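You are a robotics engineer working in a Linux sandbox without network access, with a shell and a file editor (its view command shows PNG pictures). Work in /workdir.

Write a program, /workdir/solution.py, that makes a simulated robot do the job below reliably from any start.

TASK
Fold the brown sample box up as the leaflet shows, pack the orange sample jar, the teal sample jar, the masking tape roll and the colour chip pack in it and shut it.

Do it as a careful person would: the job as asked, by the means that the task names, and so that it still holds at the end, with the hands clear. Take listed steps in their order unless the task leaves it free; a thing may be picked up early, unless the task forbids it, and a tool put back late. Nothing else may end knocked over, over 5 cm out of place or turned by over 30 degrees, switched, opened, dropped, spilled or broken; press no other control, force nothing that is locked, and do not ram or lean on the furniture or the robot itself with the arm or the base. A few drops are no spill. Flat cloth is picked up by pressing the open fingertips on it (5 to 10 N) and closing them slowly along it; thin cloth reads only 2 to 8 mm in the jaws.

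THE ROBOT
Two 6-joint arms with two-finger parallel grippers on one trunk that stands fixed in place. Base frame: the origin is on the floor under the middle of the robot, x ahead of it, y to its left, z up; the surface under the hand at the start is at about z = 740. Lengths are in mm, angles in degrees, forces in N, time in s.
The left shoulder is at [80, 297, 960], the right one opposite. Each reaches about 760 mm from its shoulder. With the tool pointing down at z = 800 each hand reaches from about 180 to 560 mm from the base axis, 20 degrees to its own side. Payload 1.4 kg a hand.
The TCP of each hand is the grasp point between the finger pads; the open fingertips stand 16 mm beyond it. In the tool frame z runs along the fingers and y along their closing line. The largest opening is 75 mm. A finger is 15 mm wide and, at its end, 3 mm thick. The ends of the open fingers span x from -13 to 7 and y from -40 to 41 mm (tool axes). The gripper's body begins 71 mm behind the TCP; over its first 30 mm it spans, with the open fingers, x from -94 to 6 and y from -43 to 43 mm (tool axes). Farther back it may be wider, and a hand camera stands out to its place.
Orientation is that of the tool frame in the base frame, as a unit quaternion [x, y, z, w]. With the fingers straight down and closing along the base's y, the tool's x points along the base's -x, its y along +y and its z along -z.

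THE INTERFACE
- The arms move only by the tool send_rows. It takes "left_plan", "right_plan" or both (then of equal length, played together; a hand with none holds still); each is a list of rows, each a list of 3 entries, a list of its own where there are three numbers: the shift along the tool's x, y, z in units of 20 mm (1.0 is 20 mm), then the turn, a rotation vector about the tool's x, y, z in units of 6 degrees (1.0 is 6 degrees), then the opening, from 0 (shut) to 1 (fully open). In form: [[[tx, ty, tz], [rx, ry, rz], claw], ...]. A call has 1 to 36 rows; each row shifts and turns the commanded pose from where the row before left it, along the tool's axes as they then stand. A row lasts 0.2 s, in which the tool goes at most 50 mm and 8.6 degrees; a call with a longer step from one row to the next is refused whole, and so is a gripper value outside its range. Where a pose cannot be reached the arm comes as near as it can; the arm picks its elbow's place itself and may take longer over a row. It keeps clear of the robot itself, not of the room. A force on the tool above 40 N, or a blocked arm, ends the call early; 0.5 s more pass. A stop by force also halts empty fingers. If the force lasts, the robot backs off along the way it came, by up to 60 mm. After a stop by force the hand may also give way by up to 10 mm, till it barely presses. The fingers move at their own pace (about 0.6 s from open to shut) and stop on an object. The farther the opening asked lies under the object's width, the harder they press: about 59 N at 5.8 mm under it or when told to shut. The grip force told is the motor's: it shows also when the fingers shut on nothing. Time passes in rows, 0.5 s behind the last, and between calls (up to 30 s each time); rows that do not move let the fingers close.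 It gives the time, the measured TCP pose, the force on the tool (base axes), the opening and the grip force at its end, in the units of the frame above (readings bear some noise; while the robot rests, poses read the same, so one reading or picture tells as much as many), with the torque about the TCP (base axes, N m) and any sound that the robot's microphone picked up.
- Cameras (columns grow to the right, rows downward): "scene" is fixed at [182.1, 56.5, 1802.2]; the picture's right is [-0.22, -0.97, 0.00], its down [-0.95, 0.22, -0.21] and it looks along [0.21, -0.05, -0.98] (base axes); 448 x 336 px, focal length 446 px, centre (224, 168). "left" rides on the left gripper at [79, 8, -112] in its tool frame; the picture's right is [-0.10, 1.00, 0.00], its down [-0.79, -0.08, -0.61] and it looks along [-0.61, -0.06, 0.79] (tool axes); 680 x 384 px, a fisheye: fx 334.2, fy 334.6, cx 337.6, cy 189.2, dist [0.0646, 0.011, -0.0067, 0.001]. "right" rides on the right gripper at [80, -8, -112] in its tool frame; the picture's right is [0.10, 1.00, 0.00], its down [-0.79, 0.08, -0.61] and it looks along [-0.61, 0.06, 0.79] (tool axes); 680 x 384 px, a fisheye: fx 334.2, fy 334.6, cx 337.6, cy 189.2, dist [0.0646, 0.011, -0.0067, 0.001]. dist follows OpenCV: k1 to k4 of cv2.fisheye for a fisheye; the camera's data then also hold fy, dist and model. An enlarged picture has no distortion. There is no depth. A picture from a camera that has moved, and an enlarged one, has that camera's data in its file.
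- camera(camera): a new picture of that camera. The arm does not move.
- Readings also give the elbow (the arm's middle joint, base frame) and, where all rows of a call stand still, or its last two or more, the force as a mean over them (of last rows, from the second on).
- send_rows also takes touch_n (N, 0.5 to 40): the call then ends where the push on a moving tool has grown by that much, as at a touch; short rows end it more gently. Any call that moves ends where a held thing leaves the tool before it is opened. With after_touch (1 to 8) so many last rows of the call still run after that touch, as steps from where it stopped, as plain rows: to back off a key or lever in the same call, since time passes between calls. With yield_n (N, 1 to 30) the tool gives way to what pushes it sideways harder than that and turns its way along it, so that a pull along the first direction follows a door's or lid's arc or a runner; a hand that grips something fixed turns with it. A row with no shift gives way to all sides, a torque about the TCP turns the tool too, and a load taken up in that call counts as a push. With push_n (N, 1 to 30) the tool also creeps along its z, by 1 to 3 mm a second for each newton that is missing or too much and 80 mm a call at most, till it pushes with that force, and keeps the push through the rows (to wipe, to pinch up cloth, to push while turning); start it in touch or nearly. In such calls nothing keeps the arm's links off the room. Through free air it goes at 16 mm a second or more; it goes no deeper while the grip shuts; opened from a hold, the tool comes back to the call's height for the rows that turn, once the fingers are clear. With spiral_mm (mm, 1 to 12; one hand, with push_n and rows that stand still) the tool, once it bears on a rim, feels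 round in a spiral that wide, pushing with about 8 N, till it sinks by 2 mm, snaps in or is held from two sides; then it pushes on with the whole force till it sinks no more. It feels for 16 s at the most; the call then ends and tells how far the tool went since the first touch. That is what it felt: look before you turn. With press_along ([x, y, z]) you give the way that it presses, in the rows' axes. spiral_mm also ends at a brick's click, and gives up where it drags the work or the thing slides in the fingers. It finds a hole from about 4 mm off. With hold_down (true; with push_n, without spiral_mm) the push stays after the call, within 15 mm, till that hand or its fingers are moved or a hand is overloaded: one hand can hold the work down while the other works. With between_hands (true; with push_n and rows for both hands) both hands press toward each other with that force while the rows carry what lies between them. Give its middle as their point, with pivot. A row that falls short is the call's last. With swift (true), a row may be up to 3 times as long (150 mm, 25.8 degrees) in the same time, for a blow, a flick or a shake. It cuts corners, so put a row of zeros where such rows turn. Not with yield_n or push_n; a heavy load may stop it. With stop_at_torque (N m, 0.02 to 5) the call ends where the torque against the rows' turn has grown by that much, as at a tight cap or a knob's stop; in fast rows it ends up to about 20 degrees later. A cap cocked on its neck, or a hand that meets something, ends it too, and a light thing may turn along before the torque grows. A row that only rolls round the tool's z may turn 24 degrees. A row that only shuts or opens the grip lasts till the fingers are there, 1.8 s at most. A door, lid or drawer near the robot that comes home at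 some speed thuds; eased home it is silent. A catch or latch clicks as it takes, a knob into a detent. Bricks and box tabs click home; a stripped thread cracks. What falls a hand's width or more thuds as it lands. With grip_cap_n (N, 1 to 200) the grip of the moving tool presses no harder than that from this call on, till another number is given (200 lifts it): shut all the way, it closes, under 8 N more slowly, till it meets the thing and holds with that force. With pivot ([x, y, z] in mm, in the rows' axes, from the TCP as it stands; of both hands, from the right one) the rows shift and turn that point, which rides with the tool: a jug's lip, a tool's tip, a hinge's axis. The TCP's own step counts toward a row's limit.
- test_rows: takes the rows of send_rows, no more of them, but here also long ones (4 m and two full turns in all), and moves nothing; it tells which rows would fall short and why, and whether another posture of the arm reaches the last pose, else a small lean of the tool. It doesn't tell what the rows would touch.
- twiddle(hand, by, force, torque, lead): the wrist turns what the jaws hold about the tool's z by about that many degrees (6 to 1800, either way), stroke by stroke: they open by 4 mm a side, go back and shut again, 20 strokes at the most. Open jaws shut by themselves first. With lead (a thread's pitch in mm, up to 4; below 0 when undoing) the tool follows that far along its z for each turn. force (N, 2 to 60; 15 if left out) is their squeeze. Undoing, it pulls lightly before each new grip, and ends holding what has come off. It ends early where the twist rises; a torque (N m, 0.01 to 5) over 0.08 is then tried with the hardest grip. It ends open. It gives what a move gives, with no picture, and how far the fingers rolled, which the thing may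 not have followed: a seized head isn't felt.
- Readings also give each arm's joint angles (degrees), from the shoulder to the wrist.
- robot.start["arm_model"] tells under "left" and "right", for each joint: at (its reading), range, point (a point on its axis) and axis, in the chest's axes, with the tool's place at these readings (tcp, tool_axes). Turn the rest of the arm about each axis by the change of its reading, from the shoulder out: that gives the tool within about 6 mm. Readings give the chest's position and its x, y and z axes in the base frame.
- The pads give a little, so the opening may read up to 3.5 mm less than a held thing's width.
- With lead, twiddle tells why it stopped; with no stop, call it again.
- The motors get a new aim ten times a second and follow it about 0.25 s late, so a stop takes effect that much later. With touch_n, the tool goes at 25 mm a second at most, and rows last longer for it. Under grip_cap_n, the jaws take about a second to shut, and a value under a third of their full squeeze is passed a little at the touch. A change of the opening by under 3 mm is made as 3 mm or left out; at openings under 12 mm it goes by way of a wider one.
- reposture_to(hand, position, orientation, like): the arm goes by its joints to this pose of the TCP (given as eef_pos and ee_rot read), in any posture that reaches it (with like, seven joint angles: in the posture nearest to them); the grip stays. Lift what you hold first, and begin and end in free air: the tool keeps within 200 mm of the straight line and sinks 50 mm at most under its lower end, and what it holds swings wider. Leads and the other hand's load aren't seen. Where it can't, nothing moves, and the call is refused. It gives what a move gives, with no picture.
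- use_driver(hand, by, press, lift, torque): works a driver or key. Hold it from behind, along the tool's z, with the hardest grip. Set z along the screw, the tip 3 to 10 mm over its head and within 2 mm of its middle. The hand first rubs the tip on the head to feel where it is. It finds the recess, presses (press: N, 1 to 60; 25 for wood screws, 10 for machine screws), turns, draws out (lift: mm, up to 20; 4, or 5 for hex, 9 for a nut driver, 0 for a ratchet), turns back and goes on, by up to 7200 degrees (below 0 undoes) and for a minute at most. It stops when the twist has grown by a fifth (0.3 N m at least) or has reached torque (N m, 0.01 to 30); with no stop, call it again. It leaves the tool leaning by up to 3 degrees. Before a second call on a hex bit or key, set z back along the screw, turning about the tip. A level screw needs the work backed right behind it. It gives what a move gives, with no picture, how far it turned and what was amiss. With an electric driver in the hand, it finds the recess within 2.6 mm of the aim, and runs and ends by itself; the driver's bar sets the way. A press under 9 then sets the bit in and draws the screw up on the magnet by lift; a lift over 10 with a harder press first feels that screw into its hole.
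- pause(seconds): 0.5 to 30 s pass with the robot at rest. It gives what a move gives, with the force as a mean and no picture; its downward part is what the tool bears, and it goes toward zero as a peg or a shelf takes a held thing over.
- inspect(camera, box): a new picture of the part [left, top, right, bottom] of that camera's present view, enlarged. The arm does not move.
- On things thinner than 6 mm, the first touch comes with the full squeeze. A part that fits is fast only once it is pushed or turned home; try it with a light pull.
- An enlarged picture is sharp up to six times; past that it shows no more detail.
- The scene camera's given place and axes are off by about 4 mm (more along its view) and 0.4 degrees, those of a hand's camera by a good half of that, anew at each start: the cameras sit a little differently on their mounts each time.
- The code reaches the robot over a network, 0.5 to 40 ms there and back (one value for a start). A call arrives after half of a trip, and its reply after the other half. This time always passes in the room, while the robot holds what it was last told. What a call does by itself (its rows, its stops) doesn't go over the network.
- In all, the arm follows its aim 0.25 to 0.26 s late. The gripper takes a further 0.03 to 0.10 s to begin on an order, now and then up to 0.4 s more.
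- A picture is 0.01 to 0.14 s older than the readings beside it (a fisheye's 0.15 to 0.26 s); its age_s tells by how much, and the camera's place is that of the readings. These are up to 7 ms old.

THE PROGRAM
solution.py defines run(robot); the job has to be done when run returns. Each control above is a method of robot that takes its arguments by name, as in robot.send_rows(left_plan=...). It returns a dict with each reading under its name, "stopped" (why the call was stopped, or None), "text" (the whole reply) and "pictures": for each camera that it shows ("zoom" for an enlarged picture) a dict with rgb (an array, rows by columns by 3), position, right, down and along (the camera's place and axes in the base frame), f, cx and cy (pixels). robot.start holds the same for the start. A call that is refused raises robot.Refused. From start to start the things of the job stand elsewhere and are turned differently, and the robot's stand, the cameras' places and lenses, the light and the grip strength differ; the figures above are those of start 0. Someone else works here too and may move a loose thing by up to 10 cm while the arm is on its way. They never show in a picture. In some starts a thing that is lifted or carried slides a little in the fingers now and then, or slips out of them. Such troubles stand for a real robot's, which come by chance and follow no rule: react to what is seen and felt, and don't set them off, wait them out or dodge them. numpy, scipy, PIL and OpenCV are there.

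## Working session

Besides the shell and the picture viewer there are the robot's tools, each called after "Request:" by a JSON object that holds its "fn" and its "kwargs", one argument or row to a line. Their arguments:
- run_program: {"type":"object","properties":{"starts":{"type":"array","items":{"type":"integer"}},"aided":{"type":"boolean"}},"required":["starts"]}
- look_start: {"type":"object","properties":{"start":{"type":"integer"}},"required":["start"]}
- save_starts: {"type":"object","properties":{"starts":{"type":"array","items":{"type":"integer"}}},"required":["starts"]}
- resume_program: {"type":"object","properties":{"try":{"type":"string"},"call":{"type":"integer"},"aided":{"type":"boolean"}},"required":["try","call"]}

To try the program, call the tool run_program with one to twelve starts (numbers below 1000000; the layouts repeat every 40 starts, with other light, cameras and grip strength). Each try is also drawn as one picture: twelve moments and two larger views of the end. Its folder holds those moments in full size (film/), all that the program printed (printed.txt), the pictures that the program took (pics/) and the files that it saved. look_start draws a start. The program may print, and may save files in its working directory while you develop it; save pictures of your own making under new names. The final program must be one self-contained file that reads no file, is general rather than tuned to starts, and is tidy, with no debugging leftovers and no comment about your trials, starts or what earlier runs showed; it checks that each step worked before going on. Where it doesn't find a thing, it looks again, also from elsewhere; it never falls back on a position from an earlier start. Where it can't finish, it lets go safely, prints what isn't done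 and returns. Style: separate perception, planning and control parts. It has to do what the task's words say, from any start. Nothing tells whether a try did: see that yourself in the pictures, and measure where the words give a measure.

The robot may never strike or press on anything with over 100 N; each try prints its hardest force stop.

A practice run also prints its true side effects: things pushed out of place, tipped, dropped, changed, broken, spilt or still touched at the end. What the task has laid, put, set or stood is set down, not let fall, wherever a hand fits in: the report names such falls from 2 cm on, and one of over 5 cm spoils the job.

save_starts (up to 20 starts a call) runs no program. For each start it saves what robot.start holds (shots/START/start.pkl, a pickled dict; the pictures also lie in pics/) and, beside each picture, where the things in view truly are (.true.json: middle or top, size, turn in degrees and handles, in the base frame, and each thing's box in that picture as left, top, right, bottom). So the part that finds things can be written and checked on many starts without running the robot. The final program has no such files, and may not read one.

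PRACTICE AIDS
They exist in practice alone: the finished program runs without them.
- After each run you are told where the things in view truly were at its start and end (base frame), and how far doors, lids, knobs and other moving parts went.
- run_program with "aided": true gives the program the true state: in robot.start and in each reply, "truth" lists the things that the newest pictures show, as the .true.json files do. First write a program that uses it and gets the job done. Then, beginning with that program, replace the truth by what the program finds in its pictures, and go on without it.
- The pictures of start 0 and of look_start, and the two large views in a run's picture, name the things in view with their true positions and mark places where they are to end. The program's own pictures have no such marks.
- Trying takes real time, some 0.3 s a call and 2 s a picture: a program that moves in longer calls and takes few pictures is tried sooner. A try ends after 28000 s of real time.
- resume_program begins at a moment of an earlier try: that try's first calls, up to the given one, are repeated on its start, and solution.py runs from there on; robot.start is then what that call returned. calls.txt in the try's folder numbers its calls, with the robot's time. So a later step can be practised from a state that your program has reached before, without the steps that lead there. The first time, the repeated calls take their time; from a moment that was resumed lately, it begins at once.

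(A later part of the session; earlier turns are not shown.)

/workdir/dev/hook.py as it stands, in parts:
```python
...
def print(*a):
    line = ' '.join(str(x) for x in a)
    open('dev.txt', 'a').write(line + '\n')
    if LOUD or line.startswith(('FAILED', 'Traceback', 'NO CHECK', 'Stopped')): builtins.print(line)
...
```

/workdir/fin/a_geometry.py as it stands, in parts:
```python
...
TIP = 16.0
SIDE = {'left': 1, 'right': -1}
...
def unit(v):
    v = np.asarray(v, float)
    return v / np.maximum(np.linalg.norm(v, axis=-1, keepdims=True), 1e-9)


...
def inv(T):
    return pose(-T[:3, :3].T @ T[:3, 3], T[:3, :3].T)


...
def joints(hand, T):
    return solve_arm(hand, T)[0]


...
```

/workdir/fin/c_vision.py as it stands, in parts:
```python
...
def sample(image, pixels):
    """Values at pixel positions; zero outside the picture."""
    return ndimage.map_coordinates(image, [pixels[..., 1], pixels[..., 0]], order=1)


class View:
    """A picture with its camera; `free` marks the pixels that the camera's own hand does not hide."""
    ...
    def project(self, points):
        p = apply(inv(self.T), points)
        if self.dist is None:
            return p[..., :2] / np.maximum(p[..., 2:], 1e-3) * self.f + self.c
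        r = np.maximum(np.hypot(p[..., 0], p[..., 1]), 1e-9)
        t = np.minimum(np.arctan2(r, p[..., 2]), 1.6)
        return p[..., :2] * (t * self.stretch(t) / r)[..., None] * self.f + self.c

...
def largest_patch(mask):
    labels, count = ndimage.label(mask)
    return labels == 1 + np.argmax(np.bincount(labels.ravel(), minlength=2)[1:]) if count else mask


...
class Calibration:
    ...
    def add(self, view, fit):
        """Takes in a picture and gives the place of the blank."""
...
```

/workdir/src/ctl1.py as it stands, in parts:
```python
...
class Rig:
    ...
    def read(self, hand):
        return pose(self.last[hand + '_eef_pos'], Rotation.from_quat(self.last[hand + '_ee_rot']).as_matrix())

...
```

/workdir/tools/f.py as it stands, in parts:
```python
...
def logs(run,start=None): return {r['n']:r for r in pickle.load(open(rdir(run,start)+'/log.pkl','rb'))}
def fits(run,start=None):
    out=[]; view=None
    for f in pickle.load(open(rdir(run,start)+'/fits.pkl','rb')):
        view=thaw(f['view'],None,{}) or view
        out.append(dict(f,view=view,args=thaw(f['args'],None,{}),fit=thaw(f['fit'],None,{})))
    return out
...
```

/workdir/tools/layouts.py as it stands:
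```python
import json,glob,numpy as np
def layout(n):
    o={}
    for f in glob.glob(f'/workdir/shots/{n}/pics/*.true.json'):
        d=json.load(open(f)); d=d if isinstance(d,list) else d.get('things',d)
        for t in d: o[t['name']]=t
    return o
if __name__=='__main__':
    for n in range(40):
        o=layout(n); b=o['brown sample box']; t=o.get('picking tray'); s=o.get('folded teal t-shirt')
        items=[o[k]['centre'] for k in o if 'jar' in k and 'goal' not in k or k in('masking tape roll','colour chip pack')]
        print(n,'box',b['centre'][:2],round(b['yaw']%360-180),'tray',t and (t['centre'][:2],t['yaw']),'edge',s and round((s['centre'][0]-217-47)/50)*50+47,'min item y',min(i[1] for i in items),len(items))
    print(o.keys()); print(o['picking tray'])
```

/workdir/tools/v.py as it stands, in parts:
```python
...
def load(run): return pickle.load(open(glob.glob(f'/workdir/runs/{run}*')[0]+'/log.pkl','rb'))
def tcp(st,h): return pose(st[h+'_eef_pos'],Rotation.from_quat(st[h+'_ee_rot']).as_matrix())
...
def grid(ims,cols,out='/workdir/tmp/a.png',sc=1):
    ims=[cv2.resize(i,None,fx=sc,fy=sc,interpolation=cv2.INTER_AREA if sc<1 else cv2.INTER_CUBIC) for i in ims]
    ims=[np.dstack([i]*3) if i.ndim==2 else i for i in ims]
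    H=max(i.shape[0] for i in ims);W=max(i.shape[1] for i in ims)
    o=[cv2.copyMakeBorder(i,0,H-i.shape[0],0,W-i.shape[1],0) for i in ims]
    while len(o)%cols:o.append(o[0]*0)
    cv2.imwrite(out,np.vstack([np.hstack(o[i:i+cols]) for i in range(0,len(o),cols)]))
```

```bash
cd /workdir && cat dev/hook.py tools/f.py m.sh; ls runs | tail -20
```

```text
# ======================= DEV HOOK (not part of the final program)
import pickle, glob, os, time, traceback
np.set_printoptions(precision=1, suppress=True, linewidth=220)
import builtins
def print(*a):
    line = ' '.join(str(x) for x in a)
    open('dev.txt', 'a').write(line + '\n')
    if LOUD or line.startswith(('FAILED', 'Traceback', 'NO CHECK', 'Stopped')): builtins.print(line)
LOUD = False
TRUTH = {}; CALLS = [0]; LOG = []; NOW = [0.0]; CUR = {}; FITS = []
_NAMES = {'right side': 'near', 'left side': 'far', 'front wall': 'front', 'wall top': 'top', 'inner wall': 'inner', 'back wall': 'back', 'lid': 'lid', 'tuck flap': 'flap'}
def myname(n): return _NAMES.get(n) or n.replace('right', 'near').replace('left', 'far').replace('lid wing', 'wing').replace('lid ', '')
def short(n): return ''.join(w[0] for w in n.split()) if ' ' in n else n
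def true_angles(fresh=False): return {myname(n): t['now'] for n, t in TRUTH.items() if 'now' in t and (not fresh or t['call'] == CALLS[0])}
def true_box():
    b = TRUTH['brown sample box']; return box_pose(*b['centre'][:2], b['yaw'] - 180)
_call = Rig.call
def call(self, control, **a):
    CALLS[0] += 1
    r = _call(self, control, **a)
    NOW[0] = r.get('t', NOW[0])
    for t in r.get('truth', []): TRUTH[t['name'].replace('brown sample box ', '')] = dict(t, call=CALLS[0])
    if control in ('send_rows', 'reposture_to', 'pause'):
        for line in r['text'].split('\n'):
            if not line.startswith(('t:', 'left_', 'right_', 'chest', 'left joints', 'right joints', 'stops so far', 'force')) and line.strip():
                print('   !!', CALLS[0], line[:170].replace('; the commanded pose is now the measured one', ''))
    LOG.append(dict(n=CALLS[0], control=control, t=NOW[0], text=r['text'], arms={h: dict(at=x.at, goal=x.goal.T, wrench=x.goal.wrench, width=x.width, aim=x.aim, read=x.read, force=r.get(h + '_ft_force')) for h, x in self.arms.items()}))
    return r
Rig.call = call
def freeze(o):
    if isinstance(o, dict): return {k: freeze(v) for k, v in o.items()}
    if isinstance(o, list): return [freeze(v) for v in o]
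    if type(o).__name__ in globals() and hasattr(o, '__dict__') and not isinstance(o, type):
        return ('@', type(o).__name__, id(o), {k: freeze(v) for k, v in o.__dict__.items() if k != 'robot'})
    return o
def thaw(o, robot, seen):
    if isinstance(o, dict): return {k: thaw(v, robot, seen) for k, v in o.items()}
    if isinstance(o, list): return [thaw(v, robot, seen) for v in o]
    if isinstance(o, tuple) and len(o) == 4 and isinstance(o[0], str) and o[0] == '@':
        if o[2] not in seen:
            c = globals()[o[1]]; x = seen[o[2]] = c.__new__(c); x.__dict__.update(thaw(o[3], robot, seen))
            if o[1] == 'Rig': x.robot = robot
        return seen[o[2]]
    return o
def checkpoint(job, index):
    print('== CK', CALLS[0], 't %.0f' % NOW[0], 'next', job.steps()[index][0].__name__ if index < len(job.steps()) else 'end', 'real %.0f' % (time.time() - T0))
    pickle.dump((freeze(job), TRUTH, CALLS[0], index), open('ck_%.1f_%d.pkl' % (NOW[0], CALLS[0]), 'wb'))
_look = Rig.look
def look(self, hand):
    v = _look(self, hand); CUR['view'] = v; CUR['n'] = CALLS[0]
    return v
Rig.look = look
def remember(kind, args, fit=None):
    v = CUR['view']
    FITS.append(dict(kind=kind, n=CUR['n'], view=freeze(v) if not FITS or FITS[-1]['n'] != CUR['n'] else None, args=freeze(list(args)), fit=freeze(fit), truth=(true_box(), true_angles()) if 'brown sample box' in TRUTH else None))
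def errs(box):
    if 'brown sample box' not in TRUTH: return np.array(box.place)
    return np.array(box.place) - Box(true_box()).place
_locate = Sight.locate
def locate(self, box, loose, ranges, wide):
    fit = _locate(self, box, loose, ranges, wide); tr = true_angles(); remember('locate', (box, list(loose), dict(ranges), wide), fit)
    print(CALLS[0], ' see' + 'W' * wide, '%.2f' % fit.share(), '' if fit.firm else 'WEAK', np.array(fit.box.place).round(), 'err', errs(fit.box),
          ' '.join('%s %.0f/%.0f(%.1f)' % (short(n), fit.box.angles[n], tr.get(n, np.nan), fit.spread(n)) for n in loose), ' '.join('sh %.2f' % fit.share(n) for n in ranges))
    return fit
Sight.locate = locate
_flat = Sight.locate_flat
def flat(self, box, wide):
    fit = _flat(self, box, wide); remember('flat', (box, wide), fit)
    E = inv(box.B) @ fit.box.B
    if fit.share() < 0.7 or VERBOSE: print(CALLS[0], ' flat' + 'W' * wide, '%.2f' % fit.share(), 'miss', E[:3, 3], rotvec(E[:3, :3]), 'sd', np.sqrt(np.diag(fit.covariance))[:6])
    return fit
Sight.locate_flat = flat
_cal = Job.calibrate
def cal(self, hand, *a):
    r = _cal(self, hand, *a); c = self.arms[hand].calibration
    print(CALLS[0], 'cal', hand, len(c.samples), c.numbers, 'err', errs(self.box)); return r
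Job.calibrate = cal
_act = Job.act
def act(self, planner, *a):
    n = CALLS[0]; r = _act(self, planner, *a); p = CUR['plan']
    print('%d-%d' % (n, CALLS[0]), planner.__name__[5:], *[np.array(Box(x).place).round() if isinstance(x, np.ndarray) and x.shape == (4, 4) else x for x in a if not hasattr(x, '__dict__')], 'room %.0f cost %.0f' % (p.room(self.arms[p.hand].calibration.offset), p.cost + 2 * p.shortfall), '' if r else 'STOPPED')
    return r
Job.act = act
_best = Job.best
def best(self, plans):
    CUR['plan'] = _best(self, plans); return CUR['plan']
Job.best = best
_table = Table.__init__
def table(self, views):
    pickle.dump(freeze(views), open('table.pkl', 'wb'))
    _table(self, views); t = TRUTH.get('picking tray')
    print('table edge', self.edge, 'right', self.right, 'tray', self.tray.mean(0), np.linalg.norm(self.tray[1:3] - self.tray[:2], axis=1), t and t['centre'])
Table.__init__ = table
VERBOSE = False; STOP = None; T0 = time.time(); EXTRA = None
def run(robot):
    first = 0
    if robot.start['t'] > 1:
        files = [f for f in glob.glob('/workdir/runs/*/ck_%.1f_*.pkl' % robot.start['t'])]
        for f in sorted(files, key=os.path.getmtime)[::-1]:
            o, t, n, first = pickle.load(open(f, 'rb')); job = thaw(o, robot, {})
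            if np.linalg.norm(job.arms['right'].read[:3, 3] - robot.start['right_eef_pos']) + np.linalg.norm(job.arms['left'].read[:3, 3] - robot.start['left_eef_pos']) < 3: break
        else: print('NO CHECKPOINT', robot.start['t'], files); return
        TRUTH.update(t); CALLS[0] = n
    else:
        job = Job(robot)
        for t in robot.start.get('truth', []): TRUTH[t['name'].replace('brown sample box ', '')] = dict(t, call=0)
    CUR['job'] = job
    try:
        if EXTRA: return EXTRA(job)
        for index, (step, name) in list(enumerate(job.steps()))[first:]:
            if step.__name__ == STOP: break
            step(); job.rig.call('pause', seconds=0.5); checkpoint(job, index + 1)
    except Failure as e: print('FAILED in', step.__name__ if not EXTRA else 'extra', e)
    except Exception: print(traceback.format_exc()[-1200:])
    finally:
        try:
            if not EXTRA and STOP is None: job.let_go()
        finally:
            pickle.dump(LOG, open('log.pkl', 'wb')); pickle.dump(FITS, open('fits.pkl', 'wb'))
import pickle,sys,glob,json,time
for _f in sorted(glob.glob('/workdir/fin/*.py')): exec(open(_f).read())
np.set_printoptions(precision=1,suppress=True,linewidth=200)
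_s=open('/workdir/tools/v.py').read(); exec(_s[_s.index('def load'):])
_s=open('/workdir/tools/layouts.py').read(); exec(_s[:_s.index('if __name__')])
_h=open('/workdir/dev/hook.py').read(); exec(_h[_h.index('def freeze'):_h.index('def checkpoint')])
def rdir(run,start): return glob.glob(f'/workdir/runs/{run}_*{start}')[0] if start is not None else glob.glob(f'/workdir/runs/{run}_*')[0]
def logs(run,start=None): return {r['n']:r for r in pickle.load(open(rdir(run,start)+'/log.pkl','rb'))}
def fits(run,start=None):
    out=[]; view=None
    for f in pickle.load(open(rdir(run,start)+'/fits.pkl','rb')):
        view=thaw(f['view'],None,{}) or view
        out.append(dict(f,view=view,args=thaw(f['args'],None,{}),fit=thaw(f['fit'],None,{})))
    return out
def ckjob(run,start=None,i=-1):
    f=sorted(glob.glob(rdir(run,start)+'/ck_*.pkl'),key=lambda f:float(f.split('ck_')[1].split('_')[0]))[i]
    return thaw(pickle.load(open(f,'rb'))[0],None,{})
def trace(run,start,a,b,name,hand='right',along=0):
    L=logs(run,start); box=[f for f in fits(run,start) if f['n']<=a][-1]['fit'].box; box=box.changed(box_pose(*box.place))
    cut=Section(box,name,along,1)
    for n in range(a+1,b+1):
        r=L[n]; x=r['arms'][hand]; o=''
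        if x['force'] is None: continue
        for T in (x['at'],x['goal']):
            inner=np.sign(T[:3,1]@cut.n); t=apply(T,[0,inner*x['width']/2,16])-cut.spot(0)
            o+=' a%6.1f z%6.1f k%5.1f roll%6.1f yaw%5.1f |'%(t@cut.n,t[2],t@cut.k,bearing(-T[2,2],-T[:3,2]@cut.n),np.degrees(np.arcsin(T[:3,1]@cut.k)))
        F=np.array(x['force']); g=re.search(hand+r'_finger_force: ([\d.]+)',r['text'])[1]
        print(n,r['control'][:5],o,'w%5.1f g%5s'%(x['width'],g),'F n%4.0f k%4.0f z%4.0f'%(F@cut.n,F@cut.k,F[2]),'STOP'*('stopped in' in r['text']))
#!/bin/bash
# m.sh [final] | m.sh 'python statements appended after the hook' [files]
cd /workdir
if [ "$1" = final ]; then cat fin/*.py > solution.py; else s="$1"; shift; (cat fin/*.py dev/hook.py "$@"; echo "$s") > solution.py; fi
python3 -m py_compile solution.py
047_start17
048_start17
049_start17
050_start17
051_start17
052_start17
053_start17
054_start17
055_start17
056_start17
057_start17
058_start17
059_start17
060_start17
061_start17
062_start17
063_start4
064_start2
064_start4
064_start8
```

```bash
cd /workdir && cat exp/lid.py exp/e41.py exp/e42.py exp/e44.py exp/e45.py
```

```text
def hold_front(self, press=8):
    rig, arm, box = self.rig, self.rig.arms['left'], self.box
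    cut = Section(box, 'front', 53, 0, -1, 25)
    T = cut.hand(cut.spot(3.4, 25), 0, 0)
    self.hover(T @ pose([0, 0, -45]), 40, arm=arm)
    rig.move(arm, [T]); rig.settle(arm, 1.5)
    rig.jaws(arm, 0, grip_cap_n=200)
    rig.move(arm, [Step(T, 0, -press * Z)], lead=0)
    self.note('holding', arm=arm)
    return T

def let_front(self, T):
    rig, arm, box = self.rig, self.rig.arms['left'], self.box
    rig.move(arm, [Step(T)], lead=0)
    rig.jaws(arm, 26)
    up = T @ pose([0, 0, -38])
    out = pose(box.B[:3, :3] @ [0, 70, 10]) @ up
    rig.move(arm, [up, out])
    self.note('let go', arm=arm)

def raise_lid(self, top=84):
    rig, arm, box = self.rig, self.arm, self.box
    T = self.grasp_pose('flap', (-25, -326), 1)
    T = max((self.grasp_pose('flap', (-25, -326), c) for c in (1, -1)), key=lambda T: margin('right', [T]))
    carried = lambda angle: box.poses(back=angle)['flap'] @ inv(box.poses()['flap']) @ T
    print([round(margin('right', [carried(a)])) for a in range(0, 91, 10)])
    self.hover(T @ pose([0, 0, -40]), 36)
    rig.move(arm, [T]); rig.settle(arm); rig.jaws(arm, 0, grip_cap_n=200)
    top = max(a for a in range(30, top + 1, 2) if margin('right', [carried(b) for b in range(0, a + 1, 2)]) > 2)
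    rig.move(arm, [carried(a) for a in np.linspace(0, top, 15)])
    self.note('up')
    rig.call('pause', seconds=10)
    rest = rest_angle(top)
    rig.move(arm, [carried(a) for a in np.linspace(top, rest, 6)])
    rig.jaws(arm, 36)
    rig.move(arm, [eased('right', carried(rest) @ pose([0, 0, -40]))])
    self.note('free')

def on_lid(self, total, force=0, r=135, off=0, down=0):
    box = self.box
    P = box.poses(back=min(total, 90), lid=max(total - 90, 0))['lid']
    tip = apply(P, [0, -139.3 - r, -3.5 - off])
    tilt = np.interp(total, (70, 90, 110, 130, 150, 180), (55, 50, 40, 30, 15, 0))
    pitch = np.interp(total, (110, 180), (20, 5))
    R = box.B[:3, :3] @ rot(X, tilt) @ rot(Y, -pitch) @ DOWN
    return Step(tip_pose(tip, R), 0, force * P[:3, 2] - down * Z, tip)

def backstop(self, press=14):
    rig, arm, box = self.rig, self.rig.arms['left'], self.box
    cut = Section(box, 'front', 53, 0, -1, 20)
    foot = cut.spot(-50, -CARD)
    T = cut.outer(foot, -45, 60)
    self.hover(pose(-25 * cut.n + 40 * Z) @ T, 60, arm=arm)
    rig.move(arm, [pose(3 * Z) @ T], stride=12); rig.settle(arm, 1.5)
    rig.move(arm, [Step(T, 60, -press * Z, foot)], lead=0)
    self.note('stop', arm=arm)
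    return T

def iron(self, total, scale=1.0):
    r = np.interp(total, (90, 110, 130, 150, 170), (40, 55, 85, 120, 140))
    return on_lid(self, total, scale * 380 / max(r, 70), r)

def raise_lid(self, top=80):
    rig, arm, box = self.rig, self.arm, self.box
    carried = lambda T, angle: box.poses(back=angle)['flap'] @ inv(box.poses()['flap']) @ T
    options = [self.grasp_pose('flap', (-10, -326), c) @ about(np.array([0, 0, TIP]), Y, p) for c in (1, -1) for p in (0, -10, -20, 10, 20)]
    T = max(options, key=lambda T: margin('right', [carried(T, a) for a in range(0, top + 1, 10)]))
    print([round(margin('right', [carried(T, a)])) for a in range(0, 91, 10)], T[:3, 2])
    self.hover(T @ pose([0, 0, -40]), 36)
    rig.move(arm, [T]); rig.settle(arm); rig.jaws(arm, 0, grip_cap_n=200)
    top = max(a for a in range(30, top + 1, 2) if margin('right', [carried(T, b) for b in range(0, a + 1, 2)]) > 2)
    rig.move(arm, [carried(T, a) for a in np.linspace(0, top, 15)])
    self.note('up')
    rig.call('pause', seconds=10)
    rest = rest_angle(top)
    rig.move(arm, [carried(T, a) for a in np.linspace(top, rest, 6)])
    rig.jaws(arm, 36)
    rig.move(arm, [eased('right', carried(T, rest) @ pose([0, 0, -40]))])
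    self.note('free')
    return rest

def corner(self, opening, push=1.0, r=62, back=0, hook=0):
    """Open jaws astride the lid's crease: upper tip on the lid, lower tip behind the back wall."""
    box = self.box
    P = box.poses(back=90, lid=90 - opening)['lid']
    upper = apply(P, [0, -139.3 - r, -CARD / 2])
    lower = box.at(0, -88.5, 40)
    d = inv(box.B)[:3, :3] @ (upper - lower)
    tilt = min(np.degrees(np.arctan2(d[2], d[1])), 58)
    R = box.B[:3, :3] @ rot(X, tilt) @ rot(Y, -np.interp(opening, (20, 70), (10, 20))) @ DOWN
    v = box.B[:3, 1]
    T = tip_pose(upper - back * v, R, np.sign(R[:, 1] @ v) * (OPEN / 2 + 1))
    return Step(T, OPEN, push * 380 / r * P[:3, 2] + hook * v, upper)
def run(robot):
    f = resume(robot,'048',540); box=f.box; rig=f.rig; arm=f.arm; left=rig.arms['left']
    try:
        arm.resync(); rig.move(arm,[pose([0,0,70])@arm.goal.T])
        note=Folder.note; Folder.note=lambda s,t,*a,**k: note(s,t,*a,**k) if t in('over','free','up','rest','held') or t.startswith('over 2') else None
        cut=lambda: Section(box,'far wing',45.1,-238,-1,0)
        f.lift(cut(),0,40); f.refresh()
        f.stand_up(cut(),box.angles['far wing'],58); f.refresh()
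        cut=lambda: Section(box,'near wing',45.1,-238,-1,0)
        f.lift(cut(),0,40); f.refresh()
        f.stand_up(cut(),box.angles['near wing'],45); f.refresh()
        overfold(f,cut(),box.angles['near wing'],153); f.refresh(); checkpoint(f)
        cut=lambda: Section(box,'flap',45.7,-15,1)
        f.lift(cut(),0,40); f.refresh(); checkpoint(f)
        f.stand_up(cut(),box.angles['flap'],10,roll=10); f.refresh(); checkpoint(f)
        H=hold_front(f); rest=raise_lid(f); f.refresh(); checkpoint(f)
        rig.move(arm,[on_lid(f,rest,r=200,off=-30),on_lid(f,rest-10,r=190),on_lid(f,rest-10)],stride=15)
        rig.move(arm,[on_lid(f,a,2) for a in (45,60,75,90,100,110,120)],stride=15)
        rig.call('pause',seconds=10); f.note('held')
        rig.move(arm,[on_lid(f,a) for a in (110,90,70,55)],stride=15); f.note('rest')
        rig.move(left, [Step(H)], lead=0); rig.jaws(left, 36); rig.move(left,[H@pose([0,0,-55])]); f.refresh()
        S=backstop(f); f.refresh(); checkpoint(f)
    except Failure as e: print(e)
    finally: dump()
def run(robot):
    f = resume(robot,'054',726); box=f.box; rig=f.rig; arm=f.arm; left=rig.arms['left']
    try:
        H=left.goal.T; rest=42
        rig.move(arm,[Step(pose(box.B[:3,:3]@[0,-70,10])@arm.goal.T,0)])
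        rig.move(arm,[on_lid(f,rest-8,r=215,off=15),on_lid(f,rest-10,r=180),on_lid(f,rest-10)],stride=15); f.note('under')
        rig.move(arm,[on_lid(f,a,2) for a in (45,60,75,90,100,110,120)],stride=15)
        rig.call('pause',seconds=10); f.note('held')
        rig.move(arm,[on_lid(f,a) for a in (110,90,70,55)],stride=15); f.note('rest')
        rig.move(left, [Step(H)], lead=0); rig.jaws(left, 36); rig.move(left,[H@pose([0,0,-55])]); f.refresh()
        S=backstop(f); f.refresh(); checkpoint(f)
        rig.move(arm,[corner(f,90,0,back=85)],stride=15); f.note('low')
        for g in ((90,),(75,60),(45,),(30,),(20,)):
            rig.move(arm,[corner(f,a) for a in g],stride=10); f.note('push %d'%g[-1])
        checkpoint(f)
    except Failure as e: print(e)
    finally: dump()
def run(robot):
    f = resume(robot,'057',778); box=f.box; rig=f.rig; arm=f.arm; left=rig.arms['left']
    try:
        cut = Section(box, 'front', 53, 0, -1, 20); v=box.B[:3,1].copy(); B=box.B.copy()
        def face(vv,z,F=0,down=0):
            tip=box.at(0,vv+3,z)
            return Step(cut.hand(tip,-17,0),0,-F*v-down*Z,tip)
        def where(tag):
            t=apply(inv(B)@left.at,[0,0,16]); r=apply(inv(B)@arm.at,[0,-37.5,16])
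            rig.zoom(box.at(0,0,30),200); a=true_angles()
            print(CALLS[0],tag,'L',t[1:],'R',r[1:],'back',a['back'],'lid',a['lid'],'flap',a['flap'],'box v',apply(inv(B),true_box()[:3,3])[1].round(1),TRUTH['brown sample box']['yaw'])
            return a
        rig.move(arm,[corner(f,22,0.6)],stride=5); rig.settle(arm,2); where('low')
        for vv in (95,88,83,79,76,73,70,67,64):
            rig.move(left,[face(vv,60,np.interp(vv,(75,95),(3,0)))],stride=3); a=where('push %d'%vv)
            al=np.radians(180-a['back']-a['lid']); tv=-86.6+52.7*np.sin(np.radians(a['back']-90))+163.2*np.cos(al)+45.7*np.cos(al-np.radians(a['flap']))
            print('     tip v %.1f'%tv)
            if tv<75: break
        checkpoint(f)
        for a,p in ((16,1),(10,1.3)):
            rig.move(arm,[corner(f,a,p)],stride=5); where('down %d'%a)
        checkpoint(f)
    except Failure as e: print(e)
    finally: dump()
def run(robot):
    f = resume(robot,'058',803); box=f.box; rig=f.rig; arm=f.arm; left=rig.arms['left']
    try:
        cut = Section(box, 'front', 53, 0, -1, 20); v=box.B[:3,1].copy(); B=box.B.copy()
        def where(tag):
            t=apply(inv(B)@left.at,[0,0,16]); r=apply(inv(B)@arm.at,[0,-37.5,16])
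            rig.zoom(box.at(0,0,30),200); a=true_angles()
            print(CALLS[0],tag,'L',t[1:],'R',r[1:],'back',a['back'],'lid',a['lid'],'flap',a['flap'],'box v',apply(inv(B),true_box()[:3,3])[1].round(1),TRUTH['brown sample box']['yaw'])
            return a
        L=left.goal.T
        rig.move(left,[Step(pose(8*v+8*Z)@L),Step(pose(25*v+50*Z)@L)],stride=5); where('left off')
        for a,p in ((5,1.3),(0,1.5),(0,2.5)):
            rig.move(arm,[corner(f,a,p)],stride=5); where('down %d'%a)
        checkpoint(f)
        R=box.B[:3,:3]@cut.R*0+cut.hand(np.zeros(3),-30,0)[:3,:3]
        tip=lambda z,F=0: Step(tip_pose(box.at(0,62,z),R),0,-F*Z,box.at(0,62,z))
        rig.move(left,[tip(80),tip(60)],stride=10); where('on')
        rig.move(left,[tip(54,12)],lead=0); where('pressed')
        rig.call('pause',seconds=10)
        checkpoint(f)
        rig.move(left,[tip(54,0),tip(110)],stride=10); where('left free')
        rig.move(arm,[corner(f,0,0)],stride=5); rig.move(arm,[pose(30*Z-15*v)@arm.goal.T],stride=5); where('right free')
        rig.call('pause',seconds=20); where('later')
        checkpoint(f)
    except Failure as e: print(e)
    finally: dump()
```

```bash
cd /workdir && cat runs/064_start8/dev.txt | cut -c1-220 | head -150; sed -n '/def carry/,/^    def /p' src/skills.py
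```

```text
3  flatW 0.83 miss [ 1.6  1.7 -2. ] [1.6 1.1 1.2] sd [0.2 0.5 0.7 0.3 0.2 0.1]
5  flatW 0.87 miss [-0.6 -2.9 -1.9] [-0.4  0.2 -0.1] sd [0.2 0.4 0.7 0.3 0.3 0.1]
7  flat 0.86 miss [-0.2  4.1 -0.2] [ 0.3  0.1 -0.2] sd [0.1 0.3 0.6 0.3 0.3 0.1]
   !! 8 right hand out of reach, approached as far as the arm can: row 6 (row 6: the arm would meet the robot's body; short by 6.0 mm and 2.0 degrees)
10  flat 0.85 miss [ 1.3 -0.  -0.7] [-0.1  0.  -0.3] sd [0.3 0.5 0.6 0.2 0.2 0.1]
12  flat 0.89 miss [-4.7 -0.3 -1.3] [-0.2  0.5  0.1] sd [0.3 0.3 0.6 0.2 0.3 0.1]
12 cal right 5 [ 0.4 -0.4  0.6 -1.2  1.2  1.4  0.5  3.1 -0.2 -0.3  0.1  0. ] err [ 4.3 -1.3  0.1]
table edge 195.0 right -640.0 tray [371. 138.] [181.2 211.9] [370.0, 141.0, 747.0]
14-23 drag [ 390. -210.   10.] room 38 cost 0 
25  see 0.83  [ 385. -210.   21.] err [ 4.7 -2.2  0.2]  
25-36 drag [ 390. -210.   10.] room 38 cost 0 
38  see 0.83  [ 385. -210.   21.] err [ 5.  -2.1  0.2]  
38-47 drag [ 390. -210.   10.] room 38 cost 0 
49  see 0.82  [ 385. -210.   21.] err [ 4.4 -2.2  0.2]  
49-58 drag [ 390. -210.   10.] room 38 cost 0 
60  see 0.82  [ 386. -210.   21.] err [ 4.7 -2.   0.1]  
62  flat 0.77 miss [1.1 0.8 2.6] [-0.1 -0.2  0.2] sd [0.3 0.2 0.8 0.2 0.2 0.1]
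64  flat 0.97 miss [-2.9  0.6 -0. ] [-0.1  0.7 -0.1] sd [0.3 0.2 0.6 0.2 0.2 0.1]
66  flat 0.78 miss [-1.6  1.6 -0.4] [-0.2 -0.   0.4] sd [0.4 0.3 1.4 0.6 0.7 0.2]
68  flat 0.91 miss [ 1.  -0.2  0.6] [ 0.4 -0.1 -0.1] sd [0.3 0.2 1.5 0.6 0.6 0.2]
70  flat 0.94 miss [-0.3 -2.4  0.1] [ 0.8 -0.4  0. ] sd [0.5 2.2 1.2 0.4 0.7 0.2]
73  flat 0.88 miss [-1.  -1.1 -1.9] [ 0.7 -0.3 -0.5] sd [0.4 0.2 1.4 0.6 0.5 0.1]
75  flat 0.92 miss [ 0.2 -2.  -1.6] [-0.4  0.2 -0. ] sd [0.2 0.3 0.4 0.2 0.1 0.1]
75 cal right 12 [ 0.2  0.1  0.3 -1.2  0.9  1.1  0.5  2.5 -1.  -0.4 -0.  -0. ] err [ 4.2 -1.8  0. ]
78  flatW 0.87 miss [-13.8  -0.5   5.8] [-0.  -0.2 -3.6] sd [0.2 0.3 0.7 0.3 0.3 0.1]
80  flatW 0.93 miss [ 0.9  0.5 -0.6] [-0.1  1.   0.2] sd [0.3 0.3 0.6 0.3 0.3 0.1]
82  flat 0.76 miss [-1.8 -3.3  1.9] [-0.3 -0.5 -0.4] sd [0.4 0.4 0.5 0.3 0.3 0.1]
84  flat 0.77 miss [1.2 1.3 1.5] [-0.1 -0.   0.3] sd [0.2 0.3 0.6 0.2 0.2 0.1]
86  flat 0.79 miss [-2.1  0.  -0.5] [ 0.2  0.1 -0.3] sd [0.7 1.6 0.5 0.2 0.4 0.1]
88  flat 0.89 miss [-0.4  1.6  0.5] [-0.2  0.3 -0.2] sd [0.2 0.4 0.7 0.2 0.3 0.1]
90  flat 0.74 miss [-3.6 -0.   0.6] [ 0.1  0.1 -0.2] sd [0.3 0.6 1.4 0.2 0.7 0.1]
92  flat 0.85 miss [ 2.4 -1.5  1.9] [-0.1 -0.2 -0.1] sd [0.2 0.3 0.5 0.3 0.2 0.1]
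92 cal left 8 [-0.1  0.9 -0.4 -0.   1.   3.5 -1.1 -0.7  2.1 -0.3 -0.1 -0. ] err [ 4.5 -2.3  0.1]
95  see 0.86  [ 384. -208.   21.] err [ 3.  -0.1  0.3]  
== CK 96 t 207 next fold_sides real 204
   !! 105 stopped in row 11 (right hand): the force on the tool passed its limit at 40 N (the readings are from after the stop)
96-108 crease far room 28 cost 0 STOPPED
110  see 0.88  [ 385. -213.   21.] err [ 4.7 -3.9  0.1] far 5/6(0.6) ffe -0/0(0.9) fbe 1/0(0.8) sh 0.95
110-127 crease far room 28 cost 0 
129  see 0.84  [ 385. -213.   21.] err [ 5.1 -3.8  0.5] far 25/25(0.8) ffe -0/0(1.0) fbe 1/0(1.1) sh 0.86
129-150 stand far 148 room 17 cost 0 
152  see 0.83  [ 379. -215.   22.] err [ 3.4 -2.6 -0.1] far 87/87(0.5) ffe -10/-10(0.5) fbe -11/-10(0.6) sh 0.70
152-166 crease near room 16 cost 0 
   !! 167 right hand out of reach, approached as far as the arm can: row 20 (row 20: the arm would meet the robot's body; short by 3.0 mm and 4.0 degrees)
169  see 0.81  [ 380. -215.   22.] err [ 6.5 -1.1  0.4] near 2/0(0.8) nfe 4/1(2.6) nbe -2/0(1.0) sh 0.93
   !! 179 stopped in row 11 (right hand): the held thing left the tool
169-182 crease near room 16 cost 0 
   !! 183 right hand out of reach, approached as far as the arm can: row 18 (row 18: the arm would meet the robot's body; short by 4.0 mm and 4.0 degrees)
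185  see 0.73  [ 383. -214.   22.] err [ 6.4 -1.6  0.1] near 5/5(0.7) nfe 4/1(3.0) nbe -1/0(0.9) sh 0.61
185-199 crease near room 16 cost 0 
   !! 200 right hand out of reach, approached as far as the arm can: row 19 (row 19: the arm would meet the robot's body; short by 4.0 mm and 4.0 degrees)
202  see 0.70  [ 385. -213.   22.] err [ 6.2 -1.3  0.3] near 23/24(0.5) nfe 5/1(1.8) nbe 3/0(1.0) sh 0.52
202  seeW 0.70  [ 385. -213.   22.] err [ 6.2 -1.3  0.3] near 23/24(0.5) nfe 5/1(1.8) nbe 3/0(1.0) sh 0.52
   !! 212 stopped in row 12 (right hand): the held thing left the tool
202-219 stand near 148 room 23 cost 7 
221  see 0.70  [ 379. -210.   23.] err [ 4.6 -1.   0.6] near 65/70(0.4) nfe 4/0(0.8) nbe 4/0(0.8) sh 0.63
221  seeW 0.70  [ 379. -210.   23.] err [ 4.6 -1.   0.6] near 65/70(0.4) nfe 4/0(0.9) nbe 4/0(0.8) sh 0.63
221-235 overfold near 148 room 22 cost 0 
237  see 0.61  [ 379. -208.   23.] err [3.4 0.4 0.9] near 84/84(0.3) nfe -3/-3(0.4) nbe -3/-3(0.4) sh 0.69
237  seeW 0.61  [ 379. -208.   23.] err [3.4 0.4 0.9] near 84/84(0.3) nfe -3/-3(0.4) nbe -3/-3(0.4) sh 0.69
237-251 overfold near 152 room 20 cost 0 
253  see 0.66  [ 382. -207.   23.] err [5.  0.9 0.6] near 87/88(0.6) nfe -10/-10(0.7) nbe -11/-11(0.6) sh 0.54
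253  seeW 0.66  [ 382. -207.   23.] err [5.  0.9 0.6] near 87/88(0.6) nfe -10/-10(0.7) nbe -11/-11(0.6) sh 0.54
== CK 254 t 529 next fold_ears real 528
254-266 crease inner room 16 cost 0 
268  see 0.67  [ 382. -207.   22.] err [5.3 2.2 0.2] inner 18/18(1.6) sh 0.62
268  seeW 0.67  [ 382. -207.   22.] err [5.3 2.2 0.2] inner 18/18(1.6) sh 0.62
268-283 ear near front ear 146 room 2 cost 2 
285  see 0.75  [ 389. -207.   20.] err [ 4.9 -0.3  0.4] nfe 83/86(1.2) near 87/88(0.3) nbe -10/-11(0.6) sh 0.29
287  see 0.66  [ 389. -205.   21.] err [4.5 1.7 0.8] nfe 86/86(1.3) near 87/88(0.5) nbe -11/-11(0.6) sh 0.21
287  seeW 0.66  [ 389. -205.   21.] err [4.5 1.7 0.8] nfe 86/86(1.3) near 87/88(0.5) nbe -11/-11(0.6) sh 0.21
291  see 0.71  [ 386. -209.   21.] err [ 2.4 -2.1  0.5] nfe 83/86(0.7) near 89/88(0.3) nbe -11/-11(0.5) sh 0.52
291-303 ear far front ear 146 room 12 cost 0 
305  see 0.74  [ 376. -216.   21.] err [5.3 0.5 0.3] ffe 89/87(11.6) far 89/87(0.6) fbe -10/-10(0.7) sh 0.75
307  see 0.68  [ 374. -214.   22.] err [2.6 2.  0.6] ffe 118/87(11.7) far 88/87(0.6) fbe -12/-10(0.5) sh 0.29
307  seeW 0.68  [ 374. -214.   22.] err [2.6 2.  0.6] ffe 118/87(11.7) far 88/87(0.6) fbe -12/-10(0.5) sh 0.29
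311  see 0.78  [ 374. -218.   21.] err [ 3.3 -1.9  0.4] ffe 87/87(1.3) far 88/87(0.6) fbe -12/-10(0.7) sh 0.36
313  see 0.65  [ 378. -216.   21.] err [ 6.6 -0.5  0.1] ffe 65/87(10.8) far 87/87(0.4) fbe -10/-10(1.0) sh 0.39
313  seeW 0.65  [ 378. -216.   21.] err [ 6.6 -0.5  0.1] ffe 65/87(10.8) far 87/87(0.4) fbe -10/-10(1.0) sh 0.39
FAILED in fold_ears the box could not be made out
    def carry(self, name, point, B):
        """Takes a standing wall and slides the box to a new pose by it."""
        rig, arm, box = self.rig, self.arm, self.box
        move = B @ inv(box.B)
        T = max((self.grasp_pose(name, point, camera) for camera in (1, -1)), key=lambda T: margin(arm.name, [T, move @ T]))
        self.hover(T @ pose([0, 0, -45]), 40)
        rig.move(arm, [T])
        rig.settle(arm)
        rig.jaws(arm, 0)
        rig.move(arm, [move @ T], stride=12, turn=3)
        rig.settle(arm)
        rig.jaws(arm, 40)
        rig.move(arm, [move @ T @ pose([0, 0, -45])])
        self.note('carried')

    def turn_ear(self, name, target=138, press=5, moment=90):
```

```bash
cd /workdir && cat > tools/t6.py <<'E'
exec(open('/workdir/tools/f.py').read())
np.set_printoptions(precision=1,suppress=True,linewidth=200,sign=' ',floatmode='fixed')
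run,start,a,b=sys.argv[1],int(sys.argv[2]),int(sys.argv[3]),int(sys.argv[4])
L=logs(run,start); ns=sorted(L); last=None
for i,n in enumerate(ns[:-1]):
    r=L[n]; x=r['arms']['right']; aim=L[ns[i+1]]['arms']['right']['aim']
    q=joints('right',x['read'])
    flag=('STOP' if 'stopped in' in r['text'] else '')+('REACH' if 'out of reach' in r['text'] else '')
    if r['control']!='camera' and a<=n<=b and (L[ns[i+1]]['control']=='camera' or flag or r['control']=='reposture_to' or len(sys.argv)>5):
        print(n,r['control'][:4],'aim-read',joints('right',aim)-q,'moved',np.clip(q-last,-9,9),flag)
    last=q
E
python3 tools/t6.py 064 8 0 200; grep -A22 -m1 'reposture' runs/064_start8/calls.txt | head -3; python3 - <<'E'
exec(open('/workdir/tools/f.py').read())
L=logs('064',8); print(L[9]['text']); print(L[105]['text'])
E
```

```text
2 send aim-read [-0.3 -0.9  0.7 -0.5 -0.4 -0.6] moved [-9.0 -7.2  9.0 -9.0  0.2 -9.0] 
4 send aim-read [-0.8 -0.8  0.9 -0.7  0.7 -1.3] moved [-8.7 -9.0  9.0 -9.0  9.0 -9.0] 
6 send aim-read [ 0.3  0.8  0.6 -0.8 -0.6  1.0] moved [ 9.0  2.3  6.1 -8.0 -9.0  9.0] 
8 send aim-read [ -1.8 -17.1   8.3   4.1   8.6 -20.9] moved [-1.6 -9.0  7.9  3.2  8.0 -9.0] REACH
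9 repo aim-read [-0.2 -0.0 -0.0 -0.0 -0.2  0.3] moved [ 0.2  0.0  0.0  0.0  0.2 -0.3] 
11 send aim-read [-0.1  0.8 -0.6  0.6  0.6 -0.8] moved [-9.0  9.0 -9.0  9.0  5.9 -9.0] 
13 send aim-read [-0.0 -0.8  0.3  0.3 -0.8 -0.6] moved [-9.0 -9.0  1.7  8.5 -9.0 -9.0] 
24 send aim-read [-0.4 -1.0  0.5  0.7 -0.4 -0.7] moved [-9.0 -9.0  5.5  9.0  0.1 -3.5] 
37 send aim-read [-0.2 -0.8  0.5  0.5 -0.3 -0.6] moved [-9.0 -9.0  6.2  9.0 -0.0 -3.7] 
48 send aim-read [-0.2 -1.1  1.1  0.2 -0.4 -0.5] moved [-9.0 -9.0  6.1  9.0  0.2 -4.3] 
59 send aim-read [-0.4 -1.3  1.3  0.1 -0.4 -0.8] moved [-9.0 -9.0  6.1  9.0  0.2 -3.7] 
61 send aim-read [-0.1  0.8 -0.2  0.2  0.9  0.5] moved [ 9.0  9.0 -9.0  9.0  9.0  9.0] 
63 send aim-read [-0.4  1.0 -0.3 -0.9 -1.0 -0.6] moved [-9.0  7.1 -4.3 -8.1 -9.0 -9.0] 
65 send aim-read [ 0.3 -1.9  1.6 -1.1  0.6 -0.6] moved [ 9.0 -7.2  4.5 -6.5  9.0 -9.0] 
67 send aim-read [ 0.3 -1.5 -0.2  0.2  0.4  0.9] moved [ 9.0 -3.6 -2.8  6.4 -0.0  9.0] 
69 send aim-read [-0.0 -0.9  1.2 -1.0  1.2 -0.4] moved [-2.4 -9.0  9.0 -9.0  9.0 -9.0] 
72 send aim-read [-0.1  0.6  1.1 -1.1 -0.7  1.0] moved [-2.1  3.5  0.8 -4.2 -5.1  9.0] 
74 send aim-read [-0.4 -1.0  1.1  0.4  0.4 -0.9] moved [-9.0 -9.0  0.8  9.0  9.0 -9.0] 
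77 send aim-read [-0.2  0.2  0.2 -0.1 -0.6 -0.7] moved [ 0.0 -0.1 -0.0 -0.1 -0.0 -0.1] 
79 send aim-read [-0.2  0.2  0.3 -0.1 -0.6 -0.7] moved [-0.0  0.0 -0.1  0.1 -0.0 -0.0] 
81 send aim-read [-0.2  0.1  0.4 -0.2 -0.6 -0.7] moved [ 0.0  0.1 -0.2  0.1  0.0  0.0] 
83 send aim-read [-0.2  0.2  0.4 -0.1 -0.6 -0.7] moved [-0.0 -0.1  0.0 -0.1 -0.0  0.0] 
85 send aim-read [-0.1  0.1  0.4 -0.1 -0.6 -0.7] moved [-0.0  0.1 -0.1  0.0 -0.0 -0.0] 
87 send aim-read [-0.2  0.1  0.5 -0.1 -0.6 -0.7] moved [ 0.0  0.0 -0.0  0.0  0.0  0.0] 
89 send aim-read [-0.2  0.1  0.6 -0.2 -0.6 -0.7] moved [-0.0  0.1 -0.1  0.1 -0.0 -0.0] 
91 send aim-read [-0.1  0.1  0.6 -0.1 -0.5 -0.7] moved [-0.0 -0.0  0.0 -0.1 -0.1 -0.0] 
94 send aim-read [ 0.2  0.4  0.9 -0.9 -0.6 -0.4] moved [ 9.0  7.0  9.0 -9.0 -5.5 -9.0] 
105 send aim-read [ 0.0  0.0  0.0  0.0  0.0  0.0] moved [ 0.4 -9.0  9.0 -9.0  0.8  0.5] STOP
109 send aim-read [-0.6 -1.8  3.1 -3.2 -0.4  1.0] moved [-9.0 -9.0  9.0  9.0  1.5  9.0] 
128 send aim-read [-0.6 -1.7  2.9 -4.3 -0.4  0.8] moved [-9.0 -9.0  9.0 -9.0  1.7  9.0] 
151 send aim-read [-0.4 -1.3  2.5 -2.0 -1.1 -0.9] moved [-9.0 -0.1 -1.6  9.0  0.2 -9.0] 
167 send aim-read [  4.0  -9.5   4.8  -1.5   0.5 -14.4] moved [ 9.0 -9.0 -3.0  9.0 -0.2 -9.0] REACH
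168 repo aim-read [ 0.0 -0.0  0.0  0.0  0.0  0.0] moved [-0.0  0.0 -0.0 -0.0 -0.0 -0.0] 
179 send aim-read [ 0.0  0.0  0.0  0.0  0.0  0.0] moved [ 7.3  9.0 -9.0  9.0  8.6  9.0] STOP
183 send aim-read [  6.6  -9.4   0.7   4.1   1.3 -19.7] moved [ 9.0 -9.0 -1.4  9.0  0.0 -9.0] REACH
184 repo aim-read [-0.0 -0.0  0.0  0.0 -0.0 -0.1] moved [ 0.0  0.0 -0.0 -0.0  0.0  0.1] 
200 send aim-read [  5.0  -8.2   1.6   2.2   0.8 -18.1] moved [ 9.0 -9.0 -1.0  9.0  0.4 -9.0] REACH
9 16.8 s reposture_to
10 16.8 s camera
11 20.0 s send_rows
t: 16.8
left_eef_pos: [269.9, 448.0, 999.7]
left_ee_rot: [0.002, 0.991, 0.001, 0.131]
left_ft_force: [2.6, 1.1, 2.0]
left_torque: [0.03, 0.06, 0.08]
left_width: 75.0
left_finger_force: 0.2
left_joint angles: [-35.2, -6.7, 0.0, 105.5, 68.9, 81.5, -34.6]
left_elbow: [51.0, 294.1, 1222.1]
right_eef_pos: [216.7, -194.4, 891.0]
right_ee_rot: [-0.008, 0.984, 0.122, 0.127]
right_ft_force: [0.7, -1.2, -1.0]
right_torque: [-0.01, 0.0, 0.02]
right_width: 75.0
right_finger_force: 0.0
right_joint angles: [22.2, -26.1, 0.0, 145.7, 41.4, 82.5, 22.5]
right_elbow: [-29.0, -336.0, 1197.1]
chest position: [-0.1, -0.1, 959.9]
chest axes: [[1.0, 0.0, 0.0], [0.0, 1.0, 0.0], [0.0, 0.0, 1.0]]
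t: 220.5
left_eef_pos: [269.4, 446.6, 1003.1]
left_ee_rot: [0.031, 0.99, 0.001, 0.138]
left_ft_force: [-0.1, -0.6, -0.3]
left_torque: [0.0, 0.01, 0.0]
left_width: 75.0
left_finger_force: 0.2
left_joint angles: [-35.1, -7.8, 0.0, 105.7, 69.2, 80.6, -37.7]
left_elbow: [47.1, 290.8, 1222.0]
right_eef_pos: [483.2, -165.0, 767.0]
right_ee_rot: [0.811, -0.545, 0.11, -0.185]
right_ft_force: [-0.7, -0.5, 0.8]
right_torque: [0.09, -0.01, -0.01]
right_width: 45.5
right_finger_force: 0.1
right_joint angles: [23.0, 35.7, 0.0, 116.4, 3.1, 89.0, -89.0]
right_elbow: [220.0, -232.0, 1174.1]
right joints allow a turn about the tool's z of: [210.0, -20.0]
chest position: [-0.1, -0.1, 959.9]
chest axes: [[1.0, 0.0, 0.0], [0.0, 1.0, 0.0], [0.0, 0.0, 1.0]]
stops so far: 1, the hardest at 40 N
stopped in row 11 (right hand): the force on the tool passed its limit at 40 N (the readings are from after the stop); the commanded pose is now the measured one
```

```bash
cd /workdir && sed -n '/def load/,$p' tools/v.py; python3 - <<'E'
exec(open('/workdir/tools/f.py').read())
F=[f for f in fits('064',8) if f['n'] in (285,291,305,311)]
seen=set(); ims=[]
for f in F:
    if f['n'] in seen: continue
    seen.add(f['n']); ims.append(f['view'].rgb)
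from PIL import Image
Image.fromarray(np.vstack([np.hstack(ims[:2]),np.hstack(ims[2:4])])).save('/tmp/a.png')
E
```

```text
def load(run): return pickle.load(open(glob.glob(f'/workdir/runs/{run}*')[0]+'/log.pkl','rb'))
def tcp(st,h): return pose(st[h+'_eef_pos'],Rotation.from_quat(st[h+'_ee_rot']).as_matrix())
NAMES = {'right side': 'near', 'left side': 'far', 'front wall': 'front', 'wall top': 'top', 'inner wall': 'inner', 'back wall': 'back', 'lid': 'lid', 'tuck flap': 'flap'}
def myname(n): n=n.replace('brown sample box ',''); return NAMES.get(n) or n.replace('right', 'near').replace('left', 'far').replace('lid wing', 'wing').replace('lid ', '')
def overlay(view,box,fit=None):
    im=view.rgb[:,:,::-1].copy(); im[view.free<0.5]//=2; im=cv2.resize(im,None,fx=2,fy=2,interpolation=cv2.INTER_CUBIC)
    m=Marks(view,box)
    for p,fl in zip(m.pixel,m.fluted): cv2.circle(im,tuple(((p*2+0.5)*8).astype(int)),10,(255,0,255) if fl else (0,255,0),-1,cv2.LINE_AA,3)
    return im
def grid(ims,cols,out='/workdir/tmp/a.png',sc=1):
    ims=[cv2.resize(i,None,fx=sc,fy=sc,interpolation=cv2.INTER_AREA if sc<1 else cv2.INTER_CUBIC) for i in ims]
    ims=[np.dstack([i]*3) if i.ndim==2 else i for i in ims]
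    H=max(i.shape[0] for i in ims);W=max(i.shape[1] for i in ims)
    o=[cv2.copyMakeBorder(i,0,H-i.shape[0],0,W-i.shape[1],0) for i in ims]
    while len(o)%cols:o.append(o[0]*0)
    cv2.imwrite(out,np.vstack([np.hstack(o[i:i+cols]) for i in range(0,len(o),cols)]))
```

View /tmp/a.png

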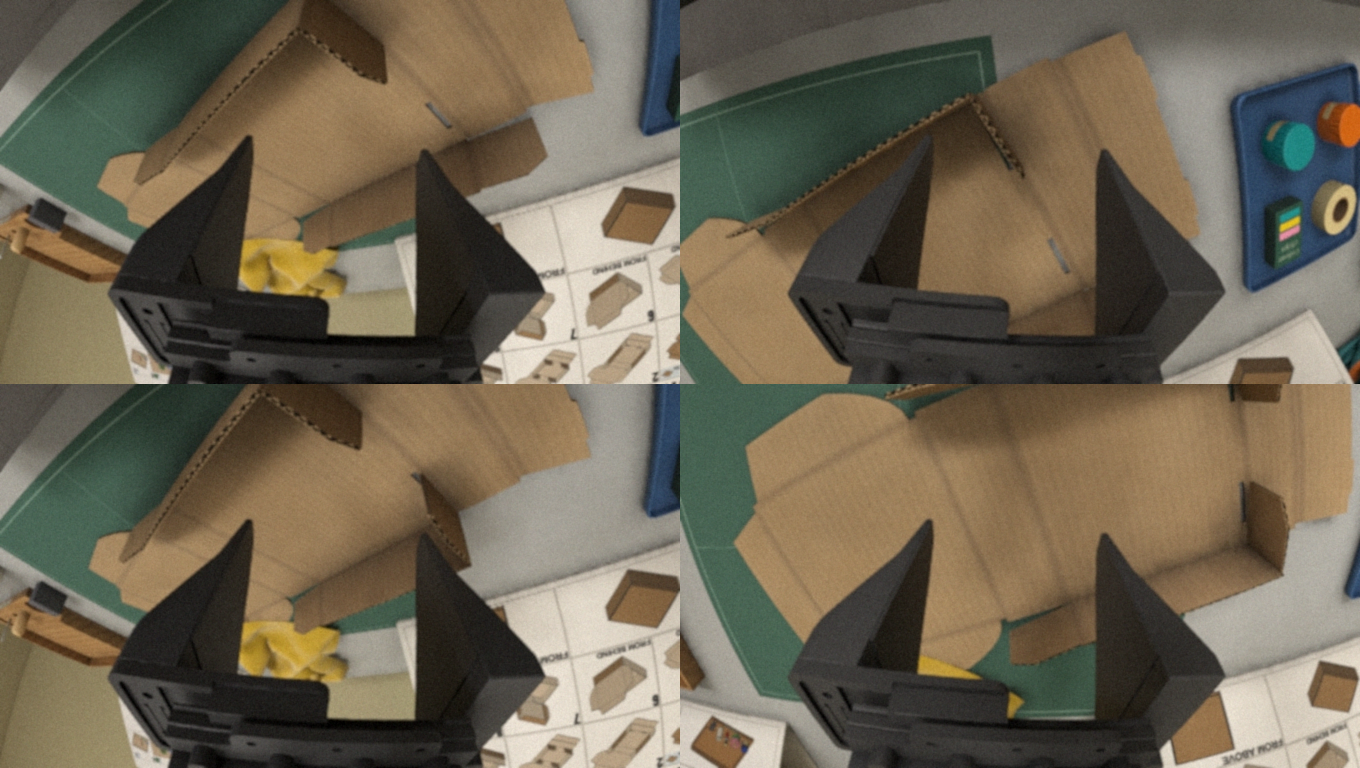

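```bash
cd /workdir && cat > tools/t7.py <<'E'
exec(open('/workdir/tools/f.py').read())
np.set_printoptions(precision=2)
def tipray(view, mount, side, debug=None):
    v=copy.copy(view); v.T=mount
    centre=np.array([0,side*39.0,TIP]); sight=unit(centre-v.eye); up=unit(Z-sight*sight[2]); across=np.cross(up,sight)
    a,b=np.meshgrid(np.arange(-18,18.1,.25),np.arange(12,-22,-.25))
    pts=centre+a[...,None]*across+b[...,None]*up
    g=sample(view.rgb.astype(np.float32).max(-1),v.project(pts))
    dark=ndimage.binary_opening(g<np.percentile(g,8)*0.5+np.percentile(g,60)*0.5,np.ones((3,3)))
    dark=largest_patch(dark)
    if debug is not None: debug.append(np.hstack([g,dark*255.]).astype(np.uint8))
    top=np.flatnonzero(dark.any(1))[0]
    if top<6 or top>100: return None
    ring=ndimage.binary_dilation(dark,iterations=10)&~ndimage.binary_dilation(dark,iterations=6); ring[top+36:]=False
    if g[ring].std()>0.12*g[ring].mean(): return None
    cap=dark&(np.cumsum(dark.sum(1))<50*16)[:,None]
    return unit(pts[cap].mean(0)-v.eye)
if __name__=='__main__':
    out={}; dbg=[]; mounts=[]
    for n in range(40):
        st=pickle.load(open(f'/workdir/shots/{n}/start.pkl','rb'))
        for h in SIDE:
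            v=View(st['pictures'][h]); m=inv(tcp(st,h))@v.T; mounts.append(np.r_[m[:3,3],v.f,v.c])
            for s in (1,-1):
                r=tipray(v,m,s,dbg if n<3 else None)
                if r is not None: out.setdefault((h,s),[]).append(m[:3,3]+r*(TIP-4-m[2,3])/r[2])
    for k,p in out.items(): p=np.array(p); print(k,len(p),np.median(p,0),p.mean(0),p.std(0))
    print(np.array(mounts)[::2].mean(0),np.array(mounts)[::2].std(0))
    grid(dbg,4,'/tmp/a.png')
E
python3 tools/t7.py
```

```text
('left', -1) 19 [  3.03 -39.77  12.  ] [  2.55 -39.58  12.  ] [2.05 1.41 0.  ]
('right', 1) 31 [ 3.01 39.92 12.  ] [ 3.38 39.83 12.  ] [2.72 2.22 0.  ]
('right', -1) 39 [  2.68 -39.77  12.  ] [  2.61 -39.79  12.  ] [2.37 1.52 0.  ]
('left', 1) 6 [ 3.51 41.09 12.  ] [ 4.06 41.55 12.  ] [2.27 3.09 0.  ]
[  79.52    7.82 -112.13  334.2   334.6   337.1   188.7 ] [0.29 0.29 0.23 0.   0.   0.   0.  ]
```

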